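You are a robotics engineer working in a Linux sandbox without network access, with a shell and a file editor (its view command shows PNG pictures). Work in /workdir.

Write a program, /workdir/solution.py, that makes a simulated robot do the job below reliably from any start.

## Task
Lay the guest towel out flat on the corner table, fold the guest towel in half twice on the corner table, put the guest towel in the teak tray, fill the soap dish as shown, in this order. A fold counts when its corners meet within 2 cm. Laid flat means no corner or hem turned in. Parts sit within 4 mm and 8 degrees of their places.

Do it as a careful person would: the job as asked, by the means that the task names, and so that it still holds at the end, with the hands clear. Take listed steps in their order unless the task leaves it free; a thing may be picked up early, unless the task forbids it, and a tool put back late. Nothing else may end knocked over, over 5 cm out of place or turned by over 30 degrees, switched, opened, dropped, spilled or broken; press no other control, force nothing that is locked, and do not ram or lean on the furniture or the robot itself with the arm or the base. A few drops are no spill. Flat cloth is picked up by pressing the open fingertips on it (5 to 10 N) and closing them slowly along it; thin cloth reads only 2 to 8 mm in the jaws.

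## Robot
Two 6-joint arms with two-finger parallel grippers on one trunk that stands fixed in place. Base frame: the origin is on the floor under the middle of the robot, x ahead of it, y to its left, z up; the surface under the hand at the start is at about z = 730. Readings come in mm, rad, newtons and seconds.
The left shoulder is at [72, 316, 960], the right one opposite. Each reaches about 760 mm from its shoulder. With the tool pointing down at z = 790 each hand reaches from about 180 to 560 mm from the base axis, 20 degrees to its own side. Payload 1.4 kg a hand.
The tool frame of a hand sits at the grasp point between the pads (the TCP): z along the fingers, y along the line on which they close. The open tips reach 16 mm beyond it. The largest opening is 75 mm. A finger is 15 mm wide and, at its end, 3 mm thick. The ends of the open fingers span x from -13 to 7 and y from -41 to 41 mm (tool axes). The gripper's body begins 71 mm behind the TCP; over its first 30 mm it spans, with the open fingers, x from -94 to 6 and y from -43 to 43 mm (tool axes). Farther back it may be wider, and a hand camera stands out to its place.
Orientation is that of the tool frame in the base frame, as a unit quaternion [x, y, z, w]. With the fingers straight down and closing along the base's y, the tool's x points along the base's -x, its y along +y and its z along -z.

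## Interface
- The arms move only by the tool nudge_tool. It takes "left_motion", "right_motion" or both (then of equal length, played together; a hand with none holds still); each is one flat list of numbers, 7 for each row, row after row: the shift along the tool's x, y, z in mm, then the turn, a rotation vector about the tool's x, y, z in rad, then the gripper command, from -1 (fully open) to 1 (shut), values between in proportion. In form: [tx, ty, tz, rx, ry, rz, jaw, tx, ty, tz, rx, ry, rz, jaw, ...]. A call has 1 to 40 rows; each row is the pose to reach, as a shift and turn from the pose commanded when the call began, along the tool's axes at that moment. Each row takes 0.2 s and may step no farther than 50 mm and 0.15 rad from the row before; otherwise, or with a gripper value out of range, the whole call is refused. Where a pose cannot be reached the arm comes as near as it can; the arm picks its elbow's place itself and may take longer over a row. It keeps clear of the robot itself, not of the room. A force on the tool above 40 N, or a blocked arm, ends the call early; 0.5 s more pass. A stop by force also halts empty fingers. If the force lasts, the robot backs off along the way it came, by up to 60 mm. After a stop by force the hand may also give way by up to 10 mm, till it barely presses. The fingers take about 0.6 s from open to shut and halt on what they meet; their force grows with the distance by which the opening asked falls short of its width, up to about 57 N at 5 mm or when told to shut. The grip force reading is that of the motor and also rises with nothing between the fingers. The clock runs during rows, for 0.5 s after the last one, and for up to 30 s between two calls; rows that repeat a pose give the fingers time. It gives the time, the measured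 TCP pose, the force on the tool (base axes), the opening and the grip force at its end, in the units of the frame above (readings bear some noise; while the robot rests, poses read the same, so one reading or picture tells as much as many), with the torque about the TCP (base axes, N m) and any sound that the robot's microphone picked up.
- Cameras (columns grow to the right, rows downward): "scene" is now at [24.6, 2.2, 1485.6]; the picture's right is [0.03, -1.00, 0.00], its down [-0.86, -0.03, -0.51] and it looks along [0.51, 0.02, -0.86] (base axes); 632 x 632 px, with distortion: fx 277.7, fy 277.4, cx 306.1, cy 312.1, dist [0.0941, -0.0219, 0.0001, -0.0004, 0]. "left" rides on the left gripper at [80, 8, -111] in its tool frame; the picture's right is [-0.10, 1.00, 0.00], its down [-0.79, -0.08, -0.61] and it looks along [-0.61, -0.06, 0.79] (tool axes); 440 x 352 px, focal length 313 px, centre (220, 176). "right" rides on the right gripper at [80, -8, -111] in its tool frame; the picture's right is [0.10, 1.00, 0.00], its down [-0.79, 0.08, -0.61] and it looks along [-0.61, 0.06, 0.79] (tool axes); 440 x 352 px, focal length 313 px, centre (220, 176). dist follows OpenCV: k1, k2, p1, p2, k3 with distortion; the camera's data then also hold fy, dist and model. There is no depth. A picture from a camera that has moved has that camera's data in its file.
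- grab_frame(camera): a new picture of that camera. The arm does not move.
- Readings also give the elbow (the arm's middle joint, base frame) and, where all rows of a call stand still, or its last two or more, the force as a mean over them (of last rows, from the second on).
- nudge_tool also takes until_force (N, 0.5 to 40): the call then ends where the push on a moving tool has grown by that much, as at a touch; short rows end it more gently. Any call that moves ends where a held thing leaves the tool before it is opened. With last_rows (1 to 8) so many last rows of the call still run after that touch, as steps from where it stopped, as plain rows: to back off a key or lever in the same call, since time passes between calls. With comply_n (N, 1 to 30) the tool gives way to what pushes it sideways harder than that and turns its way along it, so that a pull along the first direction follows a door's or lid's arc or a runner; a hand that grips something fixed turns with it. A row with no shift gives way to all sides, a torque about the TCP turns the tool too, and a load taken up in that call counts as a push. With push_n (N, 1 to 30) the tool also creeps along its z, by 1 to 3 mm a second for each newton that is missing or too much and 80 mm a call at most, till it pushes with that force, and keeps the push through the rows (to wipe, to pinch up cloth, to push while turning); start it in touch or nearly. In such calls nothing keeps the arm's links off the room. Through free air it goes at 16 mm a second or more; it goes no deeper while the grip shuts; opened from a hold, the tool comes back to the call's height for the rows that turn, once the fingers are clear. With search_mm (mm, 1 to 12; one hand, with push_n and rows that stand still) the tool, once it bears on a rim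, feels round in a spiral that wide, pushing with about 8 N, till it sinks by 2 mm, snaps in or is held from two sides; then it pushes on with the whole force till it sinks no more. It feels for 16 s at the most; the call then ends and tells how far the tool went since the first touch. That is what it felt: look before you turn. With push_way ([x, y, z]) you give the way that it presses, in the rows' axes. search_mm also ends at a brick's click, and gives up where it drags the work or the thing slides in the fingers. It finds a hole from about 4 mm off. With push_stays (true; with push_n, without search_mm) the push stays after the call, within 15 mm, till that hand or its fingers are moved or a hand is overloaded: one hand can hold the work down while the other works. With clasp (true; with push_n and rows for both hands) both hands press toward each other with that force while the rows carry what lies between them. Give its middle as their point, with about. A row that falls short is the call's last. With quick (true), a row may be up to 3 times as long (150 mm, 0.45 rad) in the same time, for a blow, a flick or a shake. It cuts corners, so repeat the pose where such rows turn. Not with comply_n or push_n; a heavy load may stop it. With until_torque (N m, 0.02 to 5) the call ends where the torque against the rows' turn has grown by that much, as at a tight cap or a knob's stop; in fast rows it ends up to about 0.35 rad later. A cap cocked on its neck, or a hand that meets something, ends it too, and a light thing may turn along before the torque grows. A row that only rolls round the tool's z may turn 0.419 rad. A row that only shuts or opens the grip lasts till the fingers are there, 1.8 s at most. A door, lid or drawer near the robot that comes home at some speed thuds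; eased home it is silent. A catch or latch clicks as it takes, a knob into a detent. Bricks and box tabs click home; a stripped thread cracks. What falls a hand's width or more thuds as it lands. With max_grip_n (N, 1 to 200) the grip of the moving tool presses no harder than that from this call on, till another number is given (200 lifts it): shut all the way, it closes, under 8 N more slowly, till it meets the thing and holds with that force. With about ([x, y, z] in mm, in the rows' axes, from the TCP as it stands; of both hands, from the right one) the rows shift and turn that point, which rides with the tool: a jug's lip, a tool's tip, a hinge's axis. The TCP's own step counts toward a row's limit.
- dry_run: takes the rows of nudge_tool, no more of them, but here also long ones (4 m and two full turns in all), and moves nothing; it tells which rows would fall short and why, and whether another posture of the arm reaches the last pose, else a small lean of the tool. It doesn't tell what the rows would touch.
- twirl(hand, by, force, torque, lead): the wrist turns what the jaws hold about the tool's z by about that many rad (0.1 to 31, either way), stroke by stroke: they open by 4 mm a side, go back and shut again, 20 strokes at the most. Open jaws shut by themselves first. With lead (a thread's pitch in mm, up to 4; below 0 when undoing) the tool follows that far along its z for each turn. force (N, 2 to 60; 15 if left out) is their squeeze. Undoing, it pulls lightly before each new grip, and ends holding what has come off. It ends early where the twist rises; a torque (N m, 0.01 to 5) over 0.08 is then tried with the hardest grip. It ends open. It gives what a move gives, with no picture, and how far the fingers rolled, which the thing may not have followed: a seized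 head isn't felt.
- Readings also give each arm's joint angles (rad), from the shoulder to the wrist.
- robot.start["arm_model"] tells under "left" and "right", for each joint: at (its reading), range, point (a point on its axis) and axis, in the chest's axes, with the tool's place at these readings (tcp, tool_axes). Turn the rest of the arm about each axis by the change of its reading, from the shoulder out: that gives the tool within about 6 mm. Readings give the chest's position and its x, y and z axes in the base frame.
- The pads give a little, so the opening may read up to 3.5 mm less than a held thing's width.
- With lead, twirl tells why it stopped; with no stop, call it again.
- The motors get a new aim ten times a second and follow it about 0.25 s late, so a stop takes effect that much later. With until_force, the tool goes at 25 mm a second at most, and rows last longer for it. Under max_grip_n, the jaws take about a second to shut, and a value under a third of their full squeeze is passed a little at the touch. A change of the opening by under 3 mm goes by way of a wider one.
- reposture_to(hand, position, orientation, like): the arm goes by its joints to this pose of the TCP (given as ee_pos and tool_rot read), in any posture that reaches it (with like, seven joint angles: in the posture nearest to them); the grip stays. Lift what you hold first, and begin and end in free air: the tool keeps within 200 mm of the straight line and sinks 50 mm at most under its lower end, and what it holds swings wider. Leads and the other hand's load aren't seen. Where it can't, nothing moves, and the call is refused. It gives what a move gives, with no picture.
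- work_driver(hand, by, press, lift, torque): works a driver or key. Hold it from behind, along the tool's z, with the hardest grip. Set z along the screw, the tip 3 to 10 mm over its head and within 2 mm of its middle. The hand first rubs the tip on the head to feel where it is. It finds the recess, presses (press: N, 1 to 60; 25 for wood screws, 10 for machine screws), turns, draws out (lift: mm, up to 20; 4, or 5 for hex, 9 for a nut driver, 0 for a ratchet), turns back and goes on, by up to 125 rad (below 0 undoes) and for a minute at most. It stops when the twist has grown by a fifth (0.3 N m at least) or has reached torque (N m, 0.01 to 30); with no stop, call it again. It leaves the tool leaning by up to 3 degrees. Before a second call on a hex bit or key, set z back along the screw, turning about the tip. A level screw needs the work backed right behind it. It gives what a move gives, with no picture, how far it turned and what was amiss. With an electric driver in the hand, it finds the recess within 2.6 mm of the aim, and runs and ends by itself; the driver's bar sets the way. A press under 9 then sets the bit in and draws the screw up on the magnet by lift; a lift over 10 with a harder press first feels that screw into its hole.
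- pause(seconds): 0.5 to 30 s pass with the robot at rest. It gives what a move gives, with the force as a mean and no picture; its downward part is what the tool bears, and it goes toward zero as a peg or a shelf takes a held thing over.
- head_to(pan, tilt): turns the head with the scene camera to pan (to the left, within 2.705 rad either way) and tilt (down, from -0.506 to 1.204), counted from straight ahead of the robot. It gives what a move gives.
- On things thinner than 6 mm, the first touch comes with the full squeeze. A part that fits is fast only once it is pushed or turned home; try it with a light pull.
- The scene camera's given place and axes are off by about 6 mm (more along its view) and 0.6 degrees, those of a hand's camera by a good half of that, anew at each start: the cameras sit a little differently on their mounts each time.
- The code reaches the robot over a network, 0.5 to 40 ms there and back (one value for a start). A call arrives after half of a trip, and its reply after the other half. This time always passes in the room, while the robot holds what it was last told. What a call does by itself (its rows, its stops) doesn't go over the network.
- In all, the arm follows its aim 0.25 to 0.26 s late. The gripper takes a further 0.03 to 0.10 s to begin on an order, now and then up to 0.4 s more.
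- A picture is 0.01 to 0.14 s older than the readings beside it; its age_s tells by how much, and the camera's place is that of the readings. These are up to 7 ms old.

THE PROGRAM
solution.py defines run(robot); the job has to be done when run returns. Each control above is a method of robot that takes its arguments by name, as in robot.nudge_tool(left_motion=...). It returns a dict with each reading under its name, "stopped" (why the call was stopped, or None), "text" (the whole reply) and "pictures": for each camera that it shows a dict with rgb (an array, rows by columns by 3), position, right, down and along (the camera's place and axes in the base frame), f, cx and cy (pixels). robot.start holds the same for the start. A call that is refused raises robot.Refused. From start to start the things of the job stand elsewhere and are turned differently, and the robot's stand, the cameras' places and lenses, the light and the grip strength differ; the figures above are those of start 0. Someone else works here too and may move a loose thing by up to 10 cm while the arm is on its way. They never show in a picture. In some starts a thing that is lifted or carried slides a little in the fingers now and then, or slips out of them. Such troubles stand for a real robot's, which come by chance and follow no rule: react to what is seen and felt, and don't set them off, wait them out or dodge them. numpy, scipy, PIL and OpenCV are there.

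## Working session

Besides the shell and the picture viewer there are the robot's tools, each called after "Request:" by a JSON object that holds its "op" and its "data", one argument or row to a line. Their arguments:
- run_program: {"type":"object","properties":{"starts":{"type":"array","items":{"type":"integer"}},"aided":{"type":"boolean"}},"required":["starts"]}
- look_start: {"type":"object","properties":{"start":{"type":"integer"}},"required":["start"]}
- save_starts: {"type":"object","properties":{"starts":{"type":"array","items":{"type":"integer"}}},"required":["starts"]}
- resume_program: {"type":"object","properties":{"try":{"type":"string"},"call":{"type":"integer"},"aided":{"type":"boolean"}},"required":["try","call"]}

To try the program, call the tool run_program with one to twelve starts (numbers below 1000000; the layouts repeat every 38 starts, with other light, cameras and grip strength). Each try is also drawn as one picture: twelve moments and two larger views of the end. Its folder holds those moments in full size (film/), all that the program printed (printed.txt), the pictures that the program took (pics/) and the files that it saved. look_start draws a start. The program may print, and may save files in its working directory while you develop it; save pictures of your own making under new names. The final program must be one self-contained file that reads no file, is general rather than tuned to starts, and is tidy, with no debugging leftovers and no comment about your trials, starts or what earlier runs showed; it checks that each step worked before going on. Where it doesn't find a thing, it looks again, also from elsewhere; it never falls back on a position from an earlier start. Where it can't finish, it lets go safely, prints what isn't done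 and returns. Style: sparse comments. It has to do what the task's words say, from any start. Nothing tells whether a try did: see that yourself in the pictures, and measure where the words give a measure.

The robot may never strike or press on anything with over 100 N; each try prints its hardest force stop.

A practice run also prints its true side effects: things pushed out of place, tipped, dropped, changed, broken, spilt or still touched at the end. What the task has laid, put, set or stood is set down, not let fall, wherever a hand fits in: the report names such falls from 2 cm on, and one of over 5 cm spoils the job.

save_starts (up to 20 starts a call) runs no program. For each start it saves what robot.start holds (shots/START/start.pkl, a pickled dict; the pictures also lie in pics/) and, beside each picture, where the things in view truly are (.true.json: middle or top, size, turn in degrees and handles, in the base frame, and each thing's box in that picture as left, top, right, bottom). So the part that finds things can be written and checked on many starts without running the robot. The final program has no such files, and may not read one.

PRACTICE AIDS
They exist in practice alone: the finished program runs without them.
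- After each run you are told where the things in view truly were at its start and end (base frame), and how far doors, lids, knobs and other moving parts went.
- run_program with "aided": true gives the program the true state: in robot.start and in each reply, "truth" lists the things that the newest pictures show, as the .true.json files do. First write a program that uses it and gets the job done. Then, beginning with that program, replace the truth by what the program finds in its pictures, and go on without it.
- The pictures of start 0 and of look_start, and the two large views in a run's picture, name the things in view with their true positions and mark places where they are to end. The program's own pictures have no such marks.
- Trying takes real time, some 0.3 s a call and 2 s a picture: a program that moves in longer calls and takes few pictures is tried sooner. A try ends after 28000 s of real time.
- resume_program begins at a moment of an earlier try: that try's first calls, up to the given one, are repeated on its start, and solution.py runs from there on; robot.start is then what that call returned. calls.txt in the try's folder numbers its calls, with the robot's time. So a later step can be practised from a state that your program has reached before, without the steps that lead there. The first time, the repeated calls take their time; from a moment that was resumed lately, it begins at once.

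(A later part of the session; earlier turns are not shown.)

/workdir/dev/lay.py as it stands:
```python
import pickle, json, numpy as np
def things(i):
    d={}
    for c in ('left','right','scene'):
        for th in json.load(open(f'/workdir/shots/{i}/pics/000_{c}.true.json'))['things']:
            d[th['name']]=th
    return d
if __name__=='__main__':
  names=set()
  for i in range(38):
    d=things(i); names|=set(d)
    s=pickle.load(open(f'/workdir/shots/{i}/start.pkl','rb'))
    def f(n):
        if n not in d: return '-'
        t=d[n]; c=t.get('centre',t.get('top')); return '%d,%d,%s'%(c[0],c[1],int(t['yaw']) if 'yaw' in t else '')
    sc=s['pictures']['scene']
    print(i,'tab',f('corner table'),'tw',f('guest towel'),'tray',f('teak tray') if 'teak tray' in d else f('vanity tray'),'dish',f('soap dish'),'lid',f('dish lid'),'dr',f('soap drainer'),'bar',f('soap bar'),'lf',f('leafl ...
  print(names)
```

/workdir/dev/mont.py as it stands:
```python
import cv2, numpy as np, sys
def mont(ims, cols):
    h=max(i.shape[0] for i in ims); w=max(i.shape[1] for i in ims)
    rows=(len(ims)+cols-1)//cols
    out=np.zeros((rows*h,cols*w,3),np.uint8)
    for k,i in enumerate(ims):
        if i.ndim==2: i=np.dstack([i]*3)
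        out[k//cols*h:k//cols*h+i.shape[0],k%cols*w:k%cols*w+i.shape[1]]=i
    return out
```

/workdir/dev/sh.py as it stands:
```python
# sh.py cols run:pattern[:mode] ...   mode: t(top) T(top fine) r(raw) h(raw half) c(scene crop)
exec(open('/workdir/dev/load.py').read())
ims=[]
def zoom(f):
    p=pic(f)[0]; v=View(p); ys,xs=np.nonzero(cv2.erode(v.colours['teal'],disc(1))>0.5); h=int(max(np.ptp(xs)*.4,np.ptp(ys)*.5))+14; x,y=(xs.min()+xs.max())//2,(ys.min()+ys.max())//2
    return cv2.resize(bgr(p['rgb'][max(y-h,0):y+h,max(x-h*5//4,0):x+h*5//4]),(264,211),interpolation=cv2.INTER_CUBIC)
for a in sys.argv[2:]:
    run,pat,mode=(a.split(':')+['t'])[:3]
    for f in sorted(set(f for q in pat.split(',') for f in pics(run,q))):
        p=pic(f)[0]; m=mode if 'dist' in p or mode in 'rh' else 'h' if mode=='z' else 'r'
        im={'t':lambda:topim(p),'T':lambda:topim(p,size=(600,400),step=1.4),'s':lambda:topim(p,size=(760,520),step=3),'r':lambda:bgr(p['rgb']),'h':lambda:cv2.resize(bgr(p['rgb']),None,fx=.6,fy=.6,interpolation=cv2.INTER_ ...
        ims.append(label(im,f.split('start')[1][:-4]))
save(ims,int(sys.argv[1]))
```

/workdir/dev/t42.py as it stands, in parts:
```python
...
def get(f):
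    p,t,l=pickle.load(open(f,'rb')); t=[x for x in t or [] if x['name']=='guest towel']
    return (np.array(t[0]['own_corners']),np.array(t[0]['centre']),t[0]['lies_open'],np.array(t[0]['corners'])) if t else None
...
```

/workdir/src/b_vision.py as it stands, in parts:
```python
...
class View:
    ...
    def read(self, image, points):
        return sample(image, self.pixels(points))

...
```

View /workdir/v/s.png

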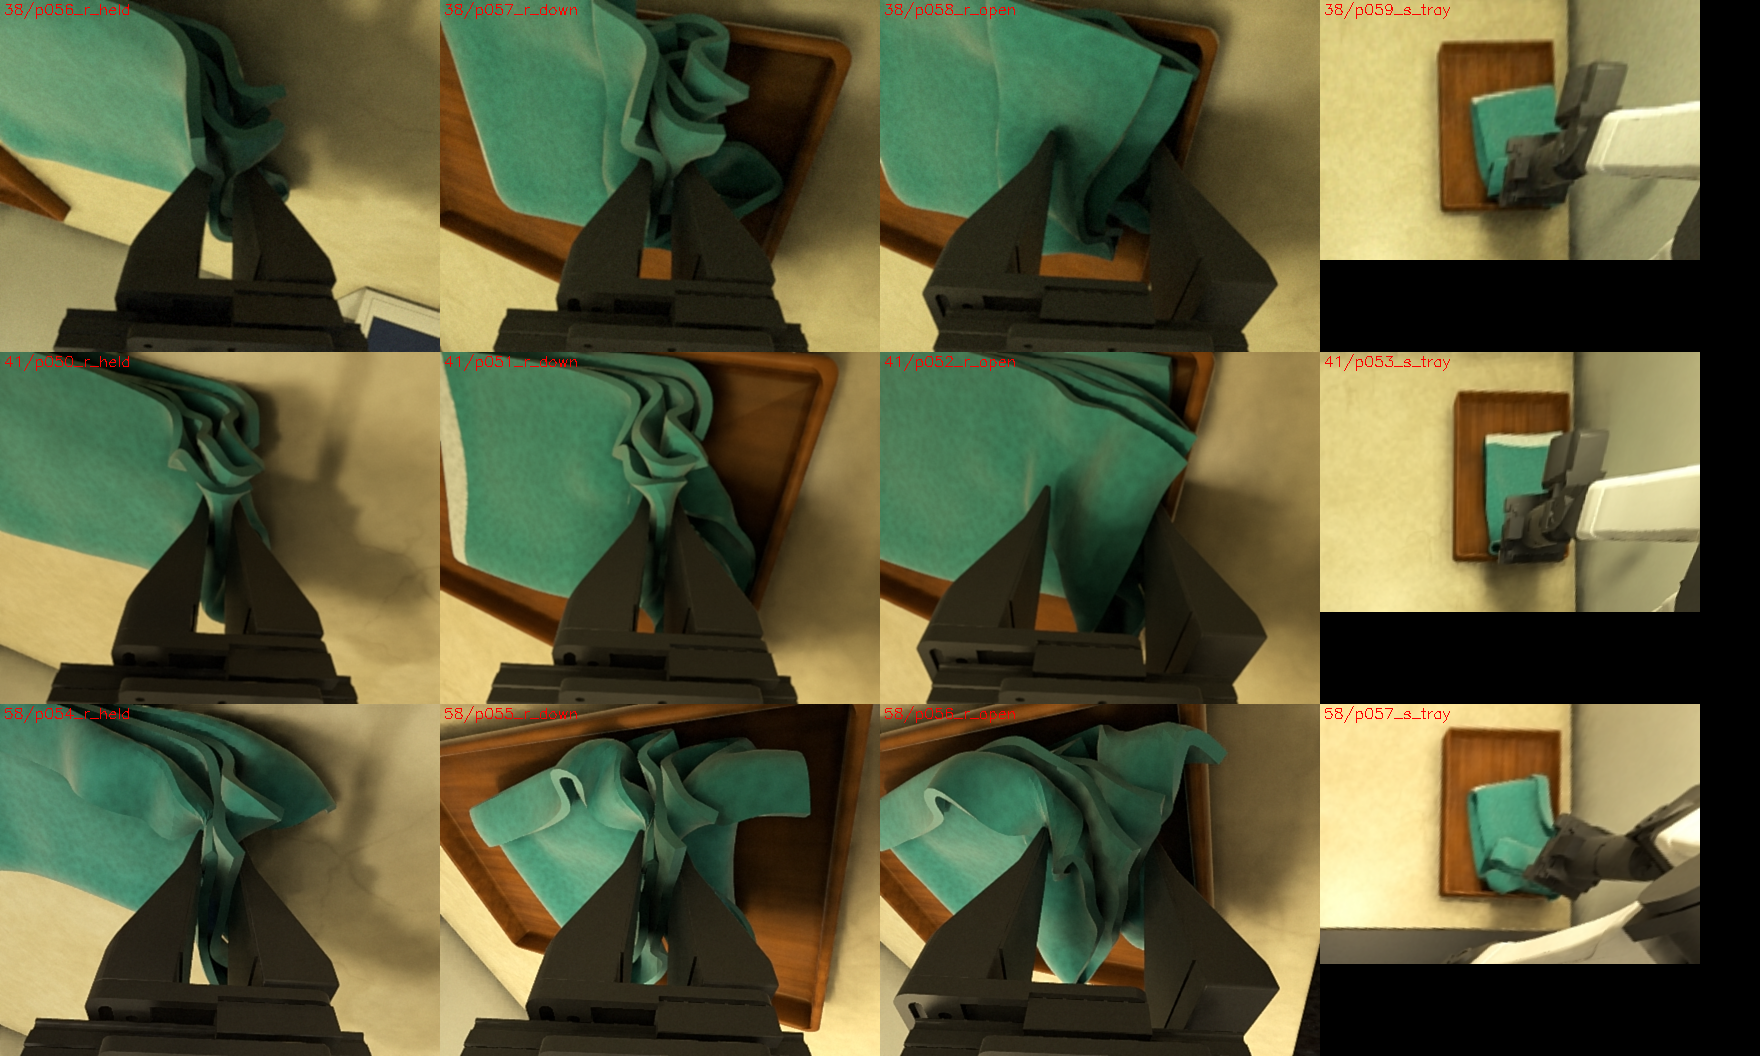

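```bash
cd /workdir; cat > dev/t51.py <<'E'
import pickle,glob,sys,numpy as np,re
np.set_printoptions(precision=0,suppress=True)
for d in sorted(glob.glob('runs/0[89]*')):
    fs=sorted(glob.glob(d+'/p*_s_tray.pkl')+glob.glob(d+'/p*_s_t.pkl'))
    for f in fs:
        p,t,l=pickle.load(open(f,'rb')); T={x['name']:x for x in t}
        tw,tr=T.get('guest towel'),T.get('teak tray')
        if not tw or not tr: continue
        y=np.radians((tr['yaw']+90)%180-90)
        if abs(y)>np.pi/4: y-=np.sign(y)*np.pi/2
        A=np.array([[np.cos(y),np.sin(y)],[-np.sin(y),np.cos(y)]]); c=np.array(tr['centre'][:2])
        K=(np.array(tw['own_corners'])[:,:2]-c)@A.T
        C=(np.array(tw['corners'])[:,:2]-c)@A.T
        seen=re.findall(r'# tray seen.*',open(d+'/log.txt').read())
        print(d[5:],'ctr',A@(np.array(tw['centre'][:2])-c),'K',K.mean(0),'box',C.min(0),C.max(0),'z',np.array(tw['own_corners'])[:,2]-730,[s[12:] for s in seen][:2])
E
python3 dev/t51.py | tail -32; python3 dev/t42.py 093_start{51,54,57,69,73} 094_start{38,41,58,70}; python3 dev/sh.py 4 094_start38:046,047,048,049 094_start41:040,041,042,043 094_start58:044,045,046,047; ls runs/094_start58/*.pkl | sed 's/.*\///' | tr '\n' ' '
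```

```text
080_start17 ctr [-39.   5.] K [-125.  -89.] box [-156.  -97.] [ 92. 110.] z [22. 32. 47. 12.] ['[-10.5  10.3   0.1] 0.7']
081_start17 ctr [-29.  -7.] K [-121.  -88.] box [-144. -101.] [93. 92.] z [ 9. 12. 37. 10.] ['[-10.2   9.2   0.1] 0.69']
082_start17 ctr [-32.  -5.] K [-135.  -87.] box [-142. -101.] [96. 96.] z [11. 18. 26.  9.] ['[-10.2   9.2   0.1] 0.69']
083_start17 ctr [-23.  -4.] K [-131.  -87.] box [-151.  -94.] [108.  93.] z [14. 20. 28.  9.] ['[-9.6 10.2  0.1] 0.7']
084_start17 ctr [ 2. -8.] K [-92. -65.] box [-126.  -96.] [126.  81.] z [ 9. 14. 22.  9.] ['[-9.6 10.   0.1] 0.7']
085_start17 ctr [  9. -11.] K [-80. -85.] box [-122.  -88.] [119.  59.] z [ 9.  9. 20.  9.] ['[-9.6 10.   0.1] 0.7']
086_start17 ctr [-13. -18.] K [-123.  -74.] box [-134.  -89.] [114.  63.] z [ 9. 24. 38.  9.] ['[-9.7 10.1  0.1] 0.7']
087_start17 ctr [-19. -11.] K [-127.  -81.] box [-135.  -95.] [112.  79.] z [ 9. 24. 38.  9.] ['[-10.5  10.3   0.1] 0.7']
088_start17 ctr [-6. -9.] K [-111.  -95.] box [-135. -101.] [127.  89.] z [14. 19. 32.  9.] ['[-9.5 10.2  0.1] 0.7']
089_start17 ctr [-16. -12.] K [-120.  -89.] box [-146.  -98.] [111.  79.] z [12. 20. 36.  9.] ['[-9.6 10.   0.1] 0.7']
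090_start2 ctr [-17.   8.] K [-120.   92.] box [-151.  -89.] [112.  96.] z [21. 16.  9. 29.] ['[ 6.3 15.1  0.2] 0.82']
091_start13 ctr [-18.  -7.] K [-123.  -87.] box [-145. -100.] [121.  93.] z [ 9. 15. 31.  9.] ['[ 8.3 -7.3 -3.6] 0.79', '[  9.9 -16.   -0. ] 0.74']
091_start19 ctr [12. -7.] K [-64. -91.] box [-121.  -88.] [120.  89.] z [ 9. 11. 25.  9.] ['[  8.2 -23.8  -0.7] 0.8', '[  9.7 -28.1   0. ] 0.77']
091_start35 ctr [-13.   5.] K [-123.   81.] box [-131.  -83.] [111.  83.] z [28. 17.  9. 32.] ['[  3.6 -12.6  -3.4] 0.8', '[ 1.7 -9.4 -3.7] 0.7']
091_start5 ctr [-13. -13.] K [-122.  -91.] box [-137.  -92.] [117.  79.] z [12. 19. 28.  9.] ['[-5.2  3.2  0. ] 0.82', '[-3.1  5.5  0. ] 0.7']
093_start51 ctr [-8. -4.] K [-109.  -91.] box [-138.  -91.] [131.  98.] z [13. 17. 25.  9.] ['[ 5.9 -2.8 -1.2] 0.78', '[10.1 -6.4 -0.1] 0.71']
093_start54 ctr [-11. -30.] K [-131.  -89.] box [-142.  -99.] [116.  48.] z [ 9. 22. 28.  9.] ['[-3.1  6.2 -2.3] 0.8', '[-7.4  4.2  0.1] 0.68']
093_start56 ctr [-17.  -8.] K [-119.   61.] box [-153.  -97.] [106. 102.] z [ 9.  9.  9. 14.] ['[ 26.9 -29.9  -0.8] 0.76', '[ 21.4 -32.9  -1. ] 0.72']
093_start57 ctr [ -1. -13.] K [-109.  -84.] box [-129.  -89.] [133.  79.] z [35.  9. 12. 19.] ['[-11.5  -2.9   1.4] 0.84', '[-15.5  -8.1   3.9] 0.87']
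093_start69 ctr [  8. -19.] K [-89.  68.] box [-123. -113.] [145.  75.] z [20. 36. 28. 16.] ['[-20.  -25.3  30.6] 0.32', '[  1.3 -45.5   3.5] 0.24']
093_start73 ctr [-19.   7.] K [-122.   92.] box [-144.  -87.] [118.  94.] z [12. 21. 29.  9.] ['[-6.7 13.7 -0.9] 0.86', '[-8.6 18.2 -0.4] 0.81']
094_start38 ctr [-53. -40.] K [-163. -103.] box [-163. -110.] [70. 49.] z [34. 39. 52. 33.] ['[ 2.5 16.3  0.7] [0.4 0.6] 0.81', '[-7.6 14.2  0. ] [-0.   1.8] 0.64']
094_start41 ctr [-44. -25.] K [-157.  -87.] box [-163.  -92.] [84. 56.] z [33. 40. 43. 22.] ['[ -6.6 -13.7  -2.5] [ 0.3 -0.3] 0.82', '[-22.7  -9.4  24.3] [-0.2  0.4] 0.68']
094_start58 ctr [-53. -28.] K [-149.  -70.] box [-169.  -95.] [64. 61.] z [56. 60. 65. 41.] ['[ 2.4 14.7  2.1] [ 0.1 -0.1] 0.84', '[ 3.5 15.3 -0.1] [0.3 0.1] 0.69']
094_start70 ctr [-20.   0.] K [-122.   82.] box [-148.  -94.] [114.  93.] z [26. 13.  9. 32.] ['[ 1.9 13.1 -1.8] [0.2 0.3] 0.81', '[ 1.5 14.2 -0.4] [0.  0.1] 0.79']
093/51 s+1 F1 fix[ 8 -7] mov[-11 -12] | F2 al[4,11,-4] lat[-1,-6,2] z[3,8,11,19] adj 17 max 17 | T al[6,10,-6] lat[0,4,12] z[9,13,17,25] adj 17 max 17
093/54 s+1 F1 fix[ 6 -6] mov[-6 -6] | F2 al[6,-1,-16] lat[-4,-5,-1] z[3,8,14,21] adj 16 max 22 | T al[13,6,-10] lat[-7,-12,-10] z[9,9,22,28] adj 16 max 23
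093/57 s+1 F1 fix[ 5 -6] mov[-9 -4] | F2 al[4,5,-11] lat[-5,-2,-4] z[3,8,14,26] adj 16 max 16 | T al[5,5,-15] lat[3,10,9] z[9,12,19,35] adj 20 max 20
093/69 s-1 F1 fix[  3 -18] mov[-8 -6] | F2 al[3,0,-8] lat[-17,2,3] z[3,9,12,20] adj 19 max 23 | T al[27,22,12] lat[-10,10,13] z[20,16,28,36] adj 28 max 28
093/73 s-1 F1 fix[ 6 -7] mov[-10  -9] | F2 al[5,1,-11] lat[-6,-5,3] z[3,11,16,20] adj 14 max 18 | T al[13,8,-5] lat[4,7,9] z[9,12,21,29] adj 13 max 18
094/38 s+1 F1 fix[-10  15] mov[10  5] | F2 al[-8,-17,0] lat[12,17,11] z[9,6,16,11] adj 18 max 24 | T al[-6,-16,2] lat[16,15,4] z[34,33,52,39] adj 20 max 21
094/41 s+1 F1 fix[12 -9] mov[-18   1] | F2 al[12,18,20] lat[-7,-8,-11] z[3,8,13,22] adj 22 max 22 | T al[16,21,23] lat[-17,-15,-26] z[22,33,40,43] adj 34 max 34
094/58 s+1 F1 fix[ 7 -8] mov[-9 -8] | F2 al[2,6,-14] lat[6,-2,-14] z[3,19,21,62] adj 23 max 25 | T al[-17,-18,-68] lat[7,-6,-38] z[41,56,60,65] adj 77 max 77
094/70 s-1 F1 fix[ 7 -9] mov[-14  -9] | F2 al[6,-1,2] lat[-8,-8,1] z[3,11,16,31] adj 10 max 10 | T al[13,4,3] lat[-6,7,16] z[9,13,26,32] adj 16 max 24
keep_flat153.pkl keep_q203.pkl keep_strip179.pkl p001_s.pkl p002_s.pkl p003_l.pkl p004_l.pkl p005_l.pkl p006_r.pkl p007_r.pkl p008_r.pkl p009_s.pkl p010_s.pkl p011_s.pkl p012_r.pkl p013_r_rim.pkl p014_s.pkl p015_l.pkl p016_l.pkl p017_l.pkl p018_s.pkl p019_l.pkl p020_l.pkl p021_l.pkl p022_s.pkl p023_s.pkl p024_r.pkl p025_s_hang.pkl p026_s.pkl p027_l.pkl p028_s_diag.pkl p029_s.pkl p030_s.pkl p031_l.pkl p032_s_laid.pkl p033_s.pkl p034_s.pkl p035_l.pkl p036_r.pkl p037_s.pkl p038_s.pkl p039_s_down.pkl p040_s_fold1.pkl p041_s.pkl p042_r.pkl p043_r_press.pkl p044_r_held.pkl p045_s.pkl p046_r.pkl p047_r_down.pkl p048_s_fold2.pkl p049_s.pkl p050_s.pkl p051_r.pkl p052_r.pkl p053_r_press.pkl p054_r_held.pkl p055_r_down.pkl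 p056_r_open.pkl p057_s_tray.pkl p058_s.pkl p059_s.pkl p060_s.pkl p061_s.pkl p062_s.pkl p063_r.pkl p064_s_hang.pkl p065_s.pkl p066_s_hang.pkl p067_s.pkl p068_l.pkl p069_l.pkl p070_l.pkl p071_s_hang.pkl 
```

View /workdir/v/s.png

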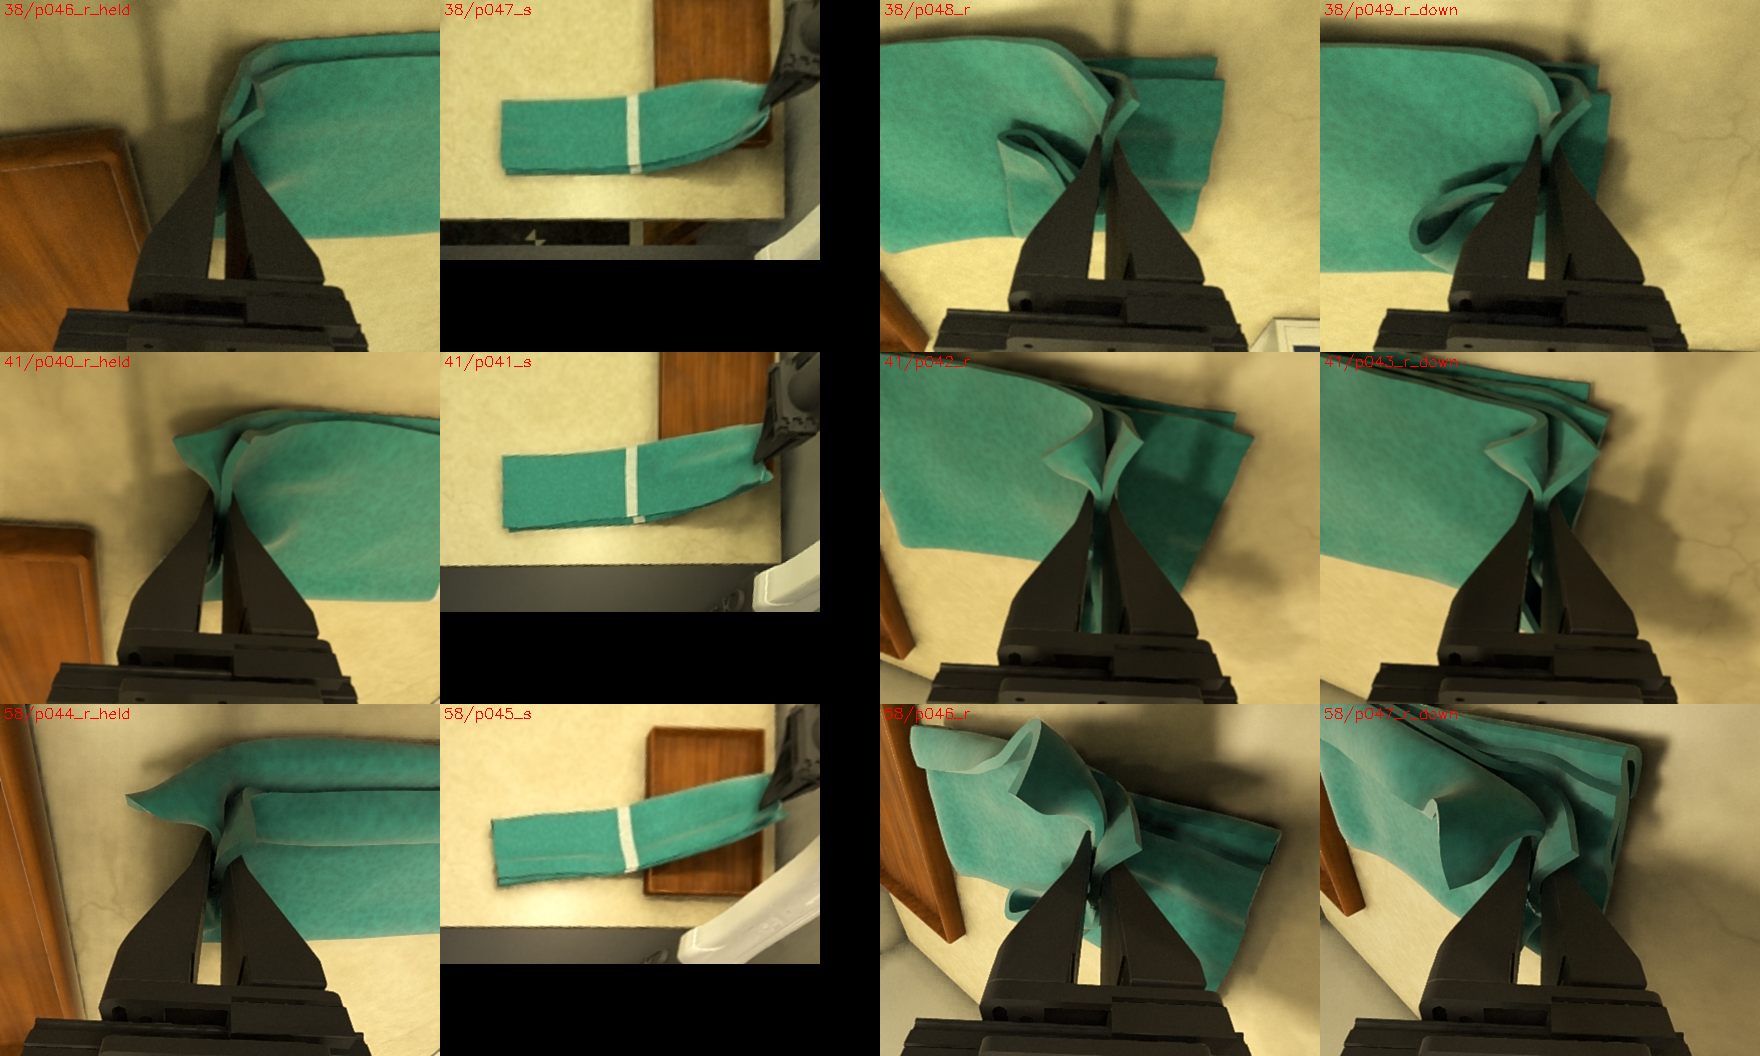

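```bash
cd /workdir; cat dev/sh.py; sed -n 195,232p runs/094_start58/log.txt | cut -c1-220; python3 dev/sh.py 4 094_start58:034,037,038,039,041:z 094_start58:042 094_start41:033,034,035,037:z 094_start41:038 094_start38:040,041,043:z 094_start38:044
```

```text
# sh.py cols run:pattern[:mode] ...   mode: t(top) T(top fine) r(raw) h(raw half) c(scene crop)
exec(open('/workdir/dev/load.py').read())
ims=[]
def zoom(f):
    p=pic(f)[0]; v=View(p); ys,xs=np.nonzero(cv2.erode(v.colours['teal'],disc(1))>0.5); h=int(max(np.ptp(xs)*.4,np.ptp(ys)*.5))+14; x,y=(xs.min()+xs.max())//2,(ys.min()+ys.max())//2
    return cv2.resize(bgr(p['rgb'][max(y-h,0):y+h,max(x-h*5//4,0):x+h*5//4]),(264,211),interpolation=cv2.INTER_CUBIC)
for a in sys.argv[2:]:
    run,pat,mode=(a.split(':')+['t'])[:3]
    for f in sorted(set(f for q in pat.split(',') for f in pics(run,q))):
        p=pic(f)[0]; m=mode if 'dist' in p or mode in 'rh' else 'h' if mode=='z' else 'r'
        im={'t':lambda:topim(p),'T':lambda:topim(p,size=(600,400),step=1.4),'s':lambda:topim(p,size=(760,520),step=3),'r':lambda:bgr(p['rgb']),'h':lambda:cv2.resize(bgr(p['rgb']),None,fx=.6,fy=.6,interpolation=cv2.INTER_AREA),'z':lambda:zoom(f),'c':lambda:bgr(p['rgb'][130:430,120:500])}[m]()
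        ims.append(label(im,f.split('start')[1][:-4]))
save(ims,int(sys.argv[1]))
# flaws [0.8 0.5 0.7 0.7 0.8 0.7 0.6 0.6]
153 pic p034_s [[254,184,733],[270,-312,733],[556,-302,733],[540,189,734]] 0.99 738.0
# outline [398.8 -60.2] 2.19 [300.9 500.5] dent 16.66
@ keep flat call 153
154 t258  l n27 [283.3 166.2 783.1] [-88   0   1] F [-1  0  3] g 52.1 r n27 [ 298.4 -293.6  783.2] [-88  -7  -1] F [1 2 1] g 51.7
155 pic p035_l
156 pic p036_r
157 t259  l n3 [280.1 158.7 766.7] [-88   0   1] F [0 0 0] g 52.1 r n3 [ 297.3 -287.1  767.1] [-88  -7  -1] F [-1 -1  1] g 51.7
158 t260  l n1 [279.4 158.8 764.7] [-88   0   1] F [0 0 0] g 52.1 r n1 [ 298.7 -286.9  764.3] [-88  -7  -1] F [-2  0  2] g 51.7
159 t261  l n3 [279.3 158.9 750.4] [-88   0   1] F [0 1 6] g 52.1 r n3 [ 296.8 -287.1  747.4] [-88  -7  -1] F [0 0 3] g 51.7
160 t262  l n1 [279.4 159.1 750.1] [-88   0   1] F [-1  0  9] g 52.1 r n1 [ 296.8 -287.3  747.1] [-88  -7  -1] F [-1  0  6] g 51.7
161 t262  r n1 [ 296.7 -287.3  746.9] [-88  -7  -1] F [-1 -1  9] g 51.7
# spots {'left': array([-25. ,  21.4]), 'right': array([-25. , -21.4])} {'left': array([-2.8, -6.8,  1.2]), 'right': array([ 0.5,  6.2, -2.1])}
162 t270  l n6 [281.5 159.6 750.4] [-88   1   1] F [ 0 -1  6] g 4.2 r n6 [ 300.  -284.6  746.9] [-88  -6  -1] F [0 0 6] g 3.8
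163 t271  l n2 [279.1 160.7 778.8] [-88   0   1] F [ 0  1 -1] g 4.2 r n2 [ 296.5 -284.6  773.7] [-88  -6  -1] F [ 1  0 -2] g 3.8
164 t275  l n17 [ 196.5  152.8 1034.1] [-88   3  -5] F [ 0  0 -1] g 4.2 r n17 [ 213.4 -289.4 1028.7] [-88   9  -2] F [ 0  1 -1] g 3.4
165 t280  l n19 [433.8 162.1 848. ] [-88   0   0] F [0 0 1] g 4.2 r n19 [ 461.1 -281.7  845. ] [-88  -5  -1] F [0 0 1] g 3.4
166 pic p037_s [[421,181,820],[454,-305,818],[300,-319,733],[304,174,733]] 0.59 844.0
# hollow 14.0 [-45.7   6. ]
167 t286  l n27 [ 198.   152.6 1037.2] [-88   4  -5] F [ 0 -1  0] g 4.2 r n27 [ 216.9 -287.9 1032.8] [-87  10  -1] F [ 0 -2  0] g 3.4
168 t290  l n19 [436.9 161.5 847.9] [-88   1   0] F [-1  0  0] g 4.2 r n19 [ 460.  -281.1  845.2] [-88  -6  -1] F [-2  0  1] g 3.4
169 pic p038_s [[425,181,819],[453,-304,817],[321,-318,733],[304,177,733]] 0.59 844.0
# hollow 1.0 [-45.    6.7]
# hem [-45.    6.7] 0.14 {'left': array([289.7, 183.8]), 'right': array([ 308.8, -328.5])}
170 t294  l n11 [319.2 164.2 786.5] [-88   1   0] F [0 1 0] g 3.8 r n11 [ 349.1 -287.5  782.9] [-88  -6  -1] F [2 1 1] g 3.4
171 t294  l n1 [316.5 167.2 783. ] [-88   0   1] F [ 1 -1  0] g 3.8 r n1 [ 342.4 -289.2  779.2] [-87  -7  -1] F [-2  2  0] g 3.4
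172 t295  l n1 [315.5 166.6 783.3] [-88   0   1] F [ 1 -1 -1] g 3.8 r n1 [ 343.3 -289.3  779.6] [-87  -7  -1] F [ 1  1 -1] g 3.4
173 t296  l n4 [318.4 166.1 762.1] [-88   0   1] F [-1  0  2] g 4.2 r n4 [ 347.4 -290.1  758.3] [-87  -7  -1] F [0 0 2] g 3.4
174 pic p039_s_down [[306,185,739],[337,-311,742],[320,-318,733],[304,177,732]] 0.45 762.0
175 t304  l n9 [319.1 167.4 755.4] [-88   0   1] F [1 0 0] g 52.1 r n9 [ 346.6 -289.6  752.4] [-88  -6  -1] F [0 0 1] g 51.7
176 t305  l n2 [316.7 167.7 783.7] [-88   0   1] F [-3  2 -1] g 52.4 r n2 [ 346.7 -289.2  780. ] [-88  -6  -1] F [ 3  0 -2] g 52.1
177 pic p040_s_fold1 [[298,183,745],[318,-308,746],[310,-317,733],[290,176,733]] 0.48 754.0
178 t311  l n27 [ 330.6  486.  1207.6] [34 70 49] F [ 0  0 -1] g 52.4 r n27 [ 381.5 -374.5 1206.9] [-14  76 -19] F [ 0  0 -1] g 52.1
179 pic p041_s [[298,183,745],[318,-308,746],[310,-317,733],[290,176,733]] 0.48 754.0
# outline [361.8 -64.4] 3.54 [145.9 509.5] dent 11.9
@ keep strip call 179
180 t315  r n18 [ 336.3 -308.1  785.3] [ 4 -7  6] F [0 0 2] g 52.1
181 pic p042_r
```

View /workdir/v/s.png

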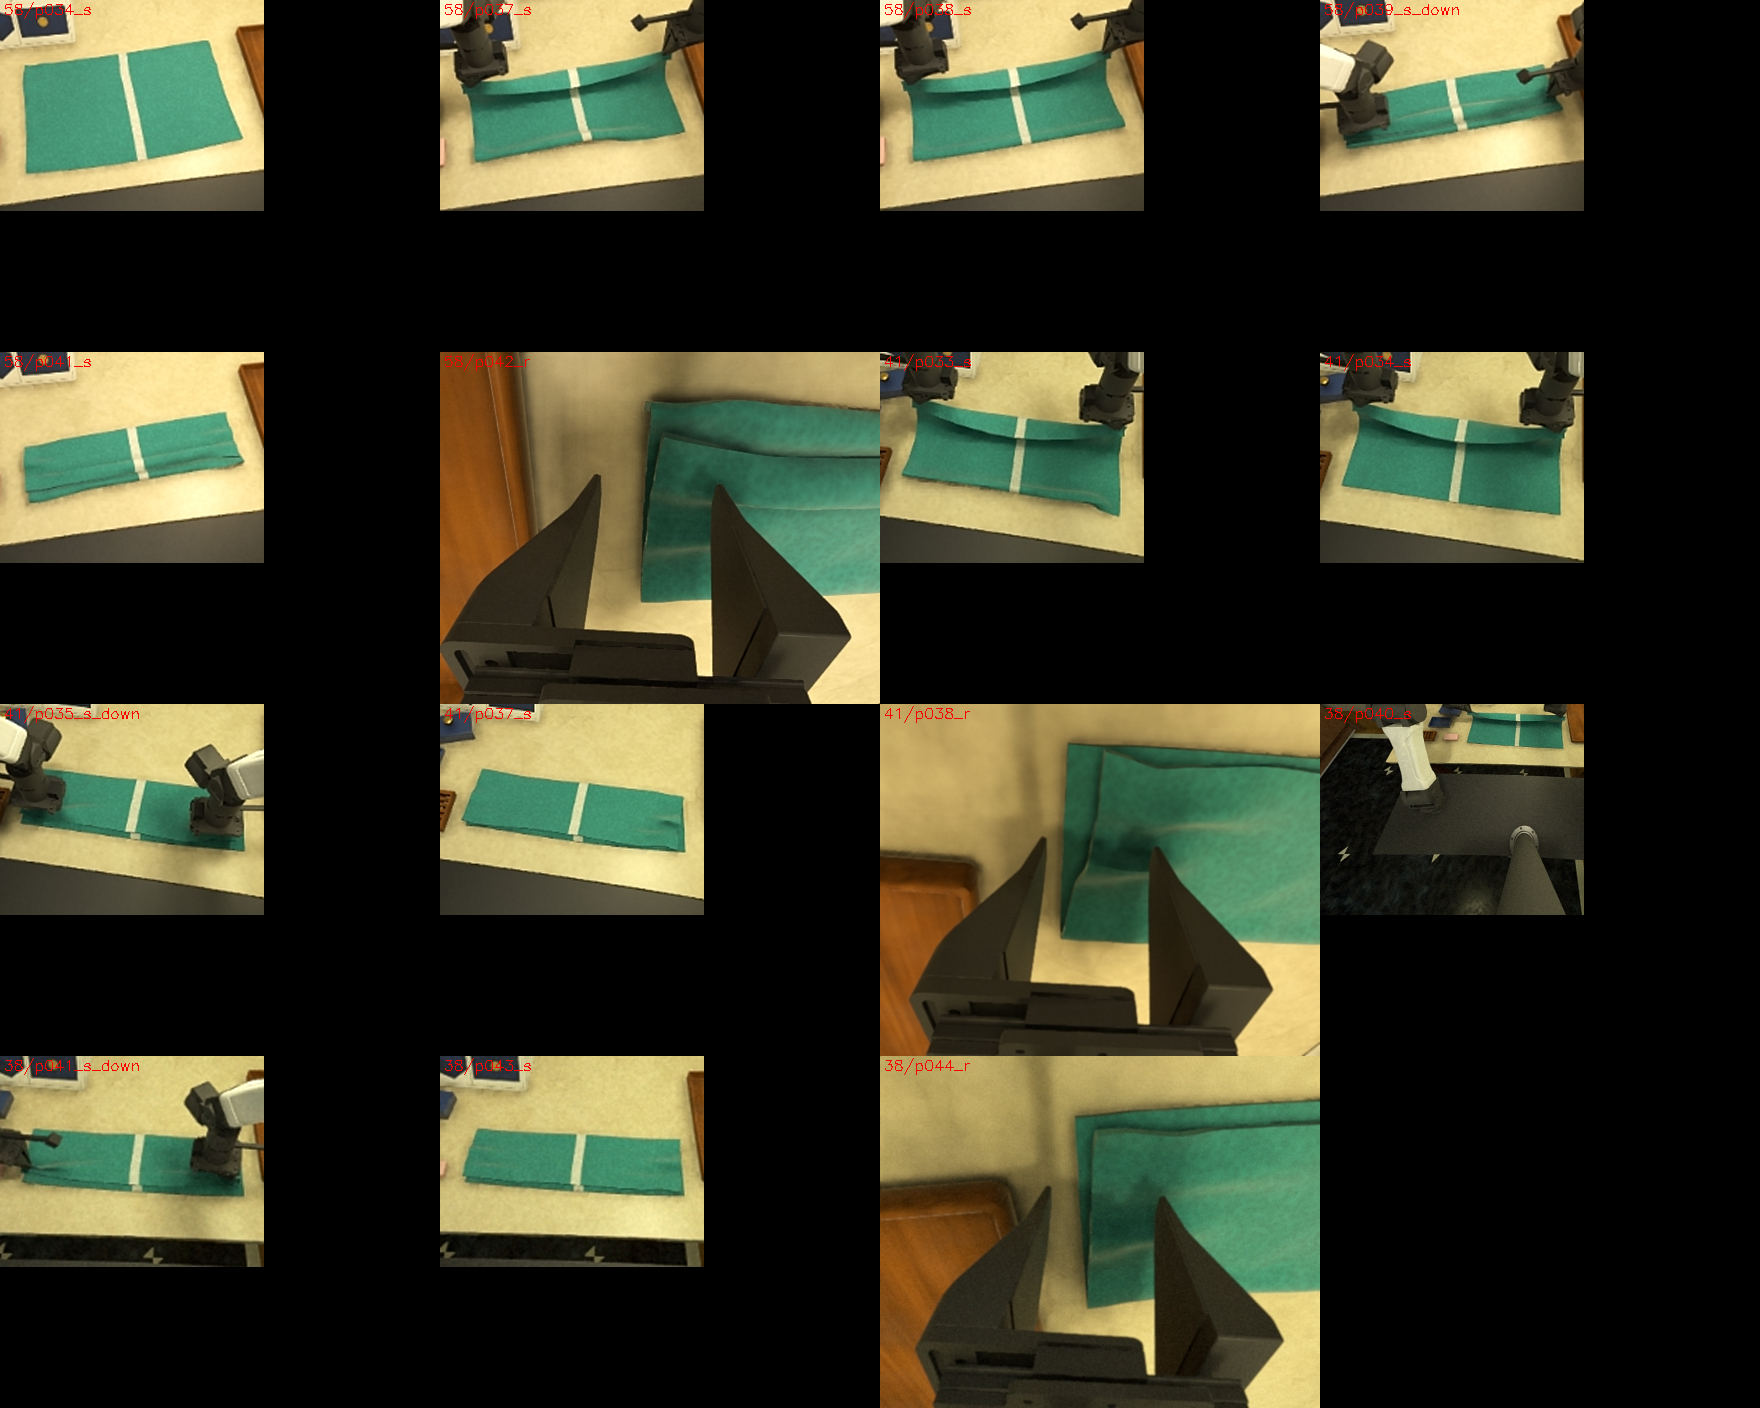

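```bash
cd /workdir; cat > dev/t52.py <<'E'
exec(open('/workdir/dev/load.py').read())
import re,glob,pickle
np.set_printoptions(precision=0,suppress=True)
def tips(l,h='right'):
    R=Rotation.from_quat(l[h+'_tool_rot']).as_matrix(); return np.array(l[h+'_ee_pos'])+16*R[:,2]
def T(f):
    p,t,l=pickle.load(open(f,'rb')); return {x['name']:x for x in t},l
for d in sorted(glob.glob('runs/09*')):
    fs=sorted(glob.glob(d+'/p*.pkl')); k=[i for i,f in enumerate(fs) if f.endswith('_s_tray.pkl')]
    if not k: continue
    fs=fs[:k[0]+1]; last=lambda s:[f for f in fs if f.endswith(s+'.pkl')][-1]
    try: A,_=T(last('fold2'))
    except IndexError: continue
    B,_=T(fs[-1]); K0=np.array(A['guest towel']['own_corners']); K1=np.array(B['guest towel']['own_corners']); c=np.array(B['teak tray']['centre'])
    pr=tips(T(last('r_press'))[1]); he=tips(T(last('r_held'))[1]); dn=tips(T(last('r_down'))[1])
    s=np.sign(K0[:,1].mean()-A['guest towel']['centre'][1]); log=open(d+'/log.txt').read()
    print(d[5:],int(s),'press-K',(pr-K0.mean(0))[:2]*[1,s],'held',(he-K0.mean(0))[:2]*[1,s],'down-tray',(dn-c)[:2]*[1,s],'K-down',(K1.mean(0)-dn)[:2]*[1,s],re.findall(r'# target (.*)',log)[-1],re.findall(r'# end (.*)',log)[-1],re.findall(r'# tray seen (.*?\])',log)[1:2])
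E
python3 dev/t52.py; cat src/d_clothvision.py; git -C /workdir status 2>&1 | head -2; ls -la dev/old5_h_fold.py; ls runs/093_start51 | grep -v pkl; grep -n -A22 "def put_in_tray" runs/093_start51/solution.py 2>/dev/null | head -40
```

```text
090_start2 -1 press-K [41. -9.] held [ 36. -17.] down-tray [-87. -50.] K-down [-31. -44.] [ 7. 25.] 0.44 [10.5 13.8] 0.48 []
091_start13 1 press-K [27. -3.] held [ 23. -12.] down-tray [-77. -55.] K-down [-47. -32.] [-9.2 -2.5] 0.5 [-5. -1.] 0.6 ['[  9.9 -16.   -0. ]']
091_start19 1 press-K [32.  5.] held [25. -4.] down-tray [-81. -62.] K-down [ 17. -29.] [-7.5 -4.8] 0.49 [-4. -3.] 0.58 ['[  9.7 -28.1   0. ]']
091_start35 -1 press-K [36. -9.] held [ 32. -16.] down-tray [-86. -38.] K-down [-37. -44.] [-12.   14.2] 0.54 [-6.   1.5] 0.5 ['[ 1.7 -9.4 -3.7]']
091_start5 1 press-K [ 39. -17.] held [ 36. -22.] down-tray [-84. -46.] K-down [-37. -47.] [ 5.2 -8.5] 0.49 [  3.  -11.5] 0.56 ['[-3.1  5.5  0. ]']
093_start51 1 press-K [34.  4.] held [30. -4.] down-tray [-83. -47.] K-down [-27. -42.] [-9.8 -3. ] 0.5 [-3.2  3.5] 0.56 ['[10.1 -6.4 -0.1]']
093_start54 1 press-K [33.  4.] held [34. -3.] down-tray [-81. -44.] K-down [-50. -45.] [-9.8  9.2] 0.71 [-6.   9.8] 0.46 ['[-7.4  4.2  0.1]']
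093_start56 -1 press-K [ 26. -16.] held [ 23. -23.] down-tray [-95. -30.] K-down [-21. -37.] [ 15. -12.] 0.52 [23.5 -6.8] 0.44 ['[ 21.4 -32.9  -1. ]']
093_start57 1 press-K [34.  2.] held [26. -6.] down-tray [-64. -55.] K-down [-47. -28.] [-18.  -5.] 0.68 [-14.    9.2] 0.5 ['[-15.5  -8.1   3.9]']
093_start69 -1 press-K [26.  8.] held [23. -2.] down-tray [-66.   4.] K-down [-21. -75.] [-21.2  -4. ] 0.41 [-16.  -15.5] 0.52 ['[  1.3 -45.5   3.5]']
093_start73 -1 press-K [ 35. -11.] held [ 29. -18.] down-tray [-84. -34.] K-down [-41. -54.] [-9.  37.5] 0.45 [-9.2 20.5] 0.41 ['[-8.6 18.2 -0.4]']
094_start38 1 press-K [ 58. -25.] held [ 56. -31.] down-tray [-87. -51.] K-down [-74. -55.] [ 0. -3.] 0.64 [ 19.8 -11.8] 0.39 ['[-7.6 14.2  0. ]']
094_start41 1 press-K [ 38. -25.] held [ 34. -34.] down-tray [-101.  -40.] K-down [-57. -45.] [ 0.8 -6.5] 0.59 [ -9.  -25.5] 0.51 ['[-22.7  -9.4  24.3]']
094_start58 1 press-K [ 34. -37.] held [ 33. -45.] down-tray [-78. -37.] K-down [-72. -30.] [16.5 -9. ] 0.5 [ 15.8 -18.2] 0.5 ['[ 3.5 15.3 -0.1]']
094_start70 -1 press-K [ 38. -16.] held [ 33. -22.] down-tray [-85. -32.] K-down [-41. -44.] [-7. 28.] 0.56 [-4.8 20. ] 0.48 ['[ 1.5 14.2 -0.4]']
# ---------------------------------------------------------------- seeing the towel

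CLOTH_Z = TABLE_Z + 3
LAYER = 5.0


class Corner:
    """A tip of the towel's outline; out is the heading in which it points."""

    def __init__(self, tip, out, spread=np.pi / 2, fit=0.0):
        self.tip, self.out, self.spread, self.fit = np.array(tip[:2], float), out, spread, fit

    @property
    def quality(self):
        """Near one for a true corner that lies flat."""
        return self.fit - 0.5 * abs(self.spread - np.pi / 2)


def stack_z(layers):
    return CLOTH_Z + (layers - 1) * LAYER / 2


def cloth_evidence(view):
    other = np.max([view.colours[name] for name in ("beige", "wood", "pink", "blue")], 0)
    return view.colours["teal"] - other


def fit_corner(view, guess, search=0, z=CLOTH_Z, length=70):
    """Fits a wedge to the cloth's border near a guessed corner."""
    evidence = cloth_evidence(view)

    def score(wedges, depths=(-4, -1.5, 1.5, 4)):
        wedges = np.asarray(wedges)[..., None, :]
        edge, along, depth = product([-1, 1], np.linspace(5, length, 14), depths).T
        heading = way(wedges[..., 2] + np.pi + edge * wedges[..., 3] / 2)
        points = wedges[..., :2] + heading * along[:, None] - across(heading) * (edge * depth)[:, None]
        return (view.read(evidence, at_height(points, z)) * np.sign(depth)).mean(-1)

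    offsets = np.arange(-search, search + 1, 3.0)
    trials = product(offsets, offsets, np.arange(-2, 3) * 0.1, [0]) + [*guess.tip, guess.out, guess.spread]
    best, fit = climb(score, trials[score(trials, (-7, -3, 3, 7)).argmax()], [2, 2, 0.05, 0.08])
    return Corner(best, best[2], best[3], fit)


def sure_corner(view, guess, search=33, z=CLOTH_Z, length=70):
    corner = fit_corner(view, guess, search, z, length)
    if corner.fit < 0.15:
        raise Trouble("the towel's corner is not where it was")
    return corner


def towel_outline(view, table):
    """Evenly spaced points round the towel, anticlockwise, with its white stripe filled in."""
    grid = Grid(table.grown(60), 2.0)
    teal = np.uint8(view.chart(view.colours["teal"], grid, CLOTH_Z) > 0.5)
    mask = cv2.morphologyEx(cv2.morphologyEx(teal, cv2.MORPH_OPEN, disc(1)), cv2.MORPH_CLOSE, disc(8))
    contours = cv2.findContours(mask, cv2.RETR_EXTERNAL, cv2.CHAIN_APPROX_NONE)[0]
    contour = max(contours, key=cv2.contourArea, default=None)
    if contour is None or cv2.contourArea(contour) < 500:
        raise Trouble("the towel is not in sight")
    points = ndimage.gaussian_filter1d(grid.xy(contour[::-1, 0]), 1, axis=0, mode="wrap")
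    run = np.cumsum(norm(points - np.roll(points, 1, 0)))
    marks = np.arange(0, run[-1], 2.0)
    return np.column_stack([np.interp(marks, run, axis, period=run[-1]) for axis in points.T])


def outline_shift(view, outline, spot):
    """How far the part of an outline round a spot is shifted in this view."""
    near = norm(outline - spot) < 120
    inward = 5 * across(unit(np.roll(outline, -3, 0) - np.roll(outline, 3, 0)))[near]
    shifts, evidence = product(*[np.arange(-36, 37, 3)] * 2), cloth_evidence(view)
    inner, outer = (view.read(evidence, at_height(outline[near] + shifts[:, None] + step, CLOTH_Z)) for step in (inward, -inward))
    return shifts[(inner - outer).sum(1).argmax()]


def find_corners(view, outline):
    """The tips of an outline, the most corner-like first."""
    before, after = unit(np.roll(outline, 20, 0) - outline), unit(np.roll(outline, -20, 0) - outline)
    spread = (angle_of(before) - angle_of(after)) % (2 * np.pi)
    tips = np.flatnonzero((spread == ndimage.minimum_filter1d(spread, 31, mode="wrap")) & (spread < 2.3))
    guesses = [Corner(outline[k], angle_of(-before[k] - after[k]), spread[k]) for k in tips]
    return sorted((fit_corner(view, guess, 3, length=48) for guess in guesses), key=lambda corner: -corner.quality)


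def stripe_slant(view, site):
    """Positive if the white stripe runs to the left as it runs away from the robot."""
    peaks = []
    for slant in (0.55, -0.55):
        teal = view.chart(view.colours["teal"], Grid(Rect(site.centre, site.yaw + slant, (440, 400)), 2.0), CLOTH_Z)
        line = np.minimum(teal[:-18], teal[18:]) - teal[9:-9]
        peaks.append(cv2.blur(line, (40, 3)).max())
    return peaks[0] - peaks[1]


def bounding_rect(outline, yaw):
    """The smallest Rect round an outline, turned as nearly as possible to that yaw."""
    centre, _, degrees = cv2.minAreaRect(np.float32(outline))
    rect = Rect(centre, yaw + wrap(np.radians(degrees) - yaw, np.pi / 2), (0, 0))
    return Rect(centre, rect.yaw, np.ptp(rect.local(outline), axis=0))


def edge_of(rect, end=1):
    """One end of a Rect, as a Rect of no depth whose first axis points outward."""
    return Rect(rect.world((end * rect.size[0] / 2, 0)), angle_of(end * rect.axes[0]), (0, rect.size[1]))


def corner_at(edge, flank):
    return Corner(edge.world((0, flank * edge.size[1] / 2)), edge.yaw + flank * np.pi / 4)


def hem_hollow(view, hem):
    """How deeply a hem is hollowed, as it is where a part of it has rolled under."""
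    along, depth = np.linspace(-0.46, 0.46, 47) * hem.size[1], np.arange(-45, 45)
    points = at_height(hem.world(product(along, depth)[:, ::-1]), CLOTH_Z)
    reach = (view.read(view.colours["teal"], points).reshape(len(along), -1) > 0.5).sum(1)
    shown = ndimage.minimum_filter1d(reach, 3) > 15
    along, reach = along[shown], ndimage.median_filter(reach[shown], 3)
    trios = product(*[range(len(along))] * 3)
    a, b, c = trios[(np.diff(trios) > 0).all(1)].T
    return np.max(reach[a] - reach[b] + (reach[c] - reach[a]) * (along[b] - along[a]) / (along[c] - along[a]), initial=0)


def fit_hem(view, guess, z):
    """Where the cloth ends, near a guessed edge."""
    evidence, half = cloth_evidence(view), guess.size[1] / 2
    share, depth = product(np.linspace(0.05, 1, 12), [-7, -3, 3, 7]).T
    spots = np.vstack([np.column_stack(spot) * [1, flank] for flank in (1, -1)
                       for spot in ((-depth, share * (half - 8)), (-8 - 60 * share, half - depth))])

    def score(places):
        places = np.asarray(places)[..., None, :]
        out = way(guess.yaw + places[..., 2])
        points = guess.world(places[..., :2]) + out * spots[:, :1] + across(out) * spots[:, 1:]
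        return (view.read(evidence, at_height(points, z)) * np.tile(np.sign(depth), 4)).mean(-1)

    trials = product(np.arange(-90, 51, 5), np.arange(-45, 46, 5), np.arange(-4, 5) * 0.05)
    best, _ = climb(score, trials[score(trials).argmax()], [2, 2, 0.02])
    return Rect(guess.world(best[:2]), guess.yaw + best[2], guess.size)


bash: line 440: git: command not found
-rw-r--r-- 1 agent agent 9952 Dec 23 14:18 dev/old5_h_fold.py
calls.txt
film
film.png
log.txt
pics
printed.txt
solution.py
1720:    def put_in_tray(self):
1721-        """Lifts the folded towel by the end with the corners and trails it into the tray."""
1722-        pp('fold2')  #D
1723-        arms, box = self.arms, self.folded(2)
1724-        keep('q', w=self)  #D
1725-        self.bench.refresh()
1726-        tray = self.bench.sight_tray(self.site.yaw + self.sense * np.pi / 3)
1727-        end = edge_of(Rect(box.centre, box.yaw + np.pi / 2, box.size[::-1]), self.sense)
1728-        start = self.take_end(end, 4)
1729-        inward = tray.axes[0]
1730-
1731-        def over(back, aside, height, lean):
1732-            xy = tray.world((back - 90, -self.sense * aside))
1733-            heading = min(tray.yaw + self.sense * np.pi / 2, bearing("right", xy) + 1.9)
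1734-            return {"right": tips_at(xy, make_pose(xy, 0, heading, lean * inward), TRAY_FLOOR + height)}
1735-
1736-        lifted = [{"right": make_pose(start[:2] - back * end.axes[0], start[2] + height, start[3], -lean * end.axes[0])}
1737-                  for back, height, lean in ((50, 90, 0.5), (130, 280, 0.7))]
1738-        self.follow(lifted + [over(225, -5, 270, 0.7)], rest=3)
1739-        # The last stretch runs sideways, which draws out the flap that droops beside the fingers.
1740-        self.follow([over(195, -5, 215, 0.7), over(110, -5, 180, 0.7), over(40, -5, 120, 0.6), over(10, 24, 85, 0.5),
1741-                     over(0, 54, 50, 0.4), over(0, 37, 16, 0.4)], speed=13, rest=1)
1742-        peek('down', ['right'])  #D
```

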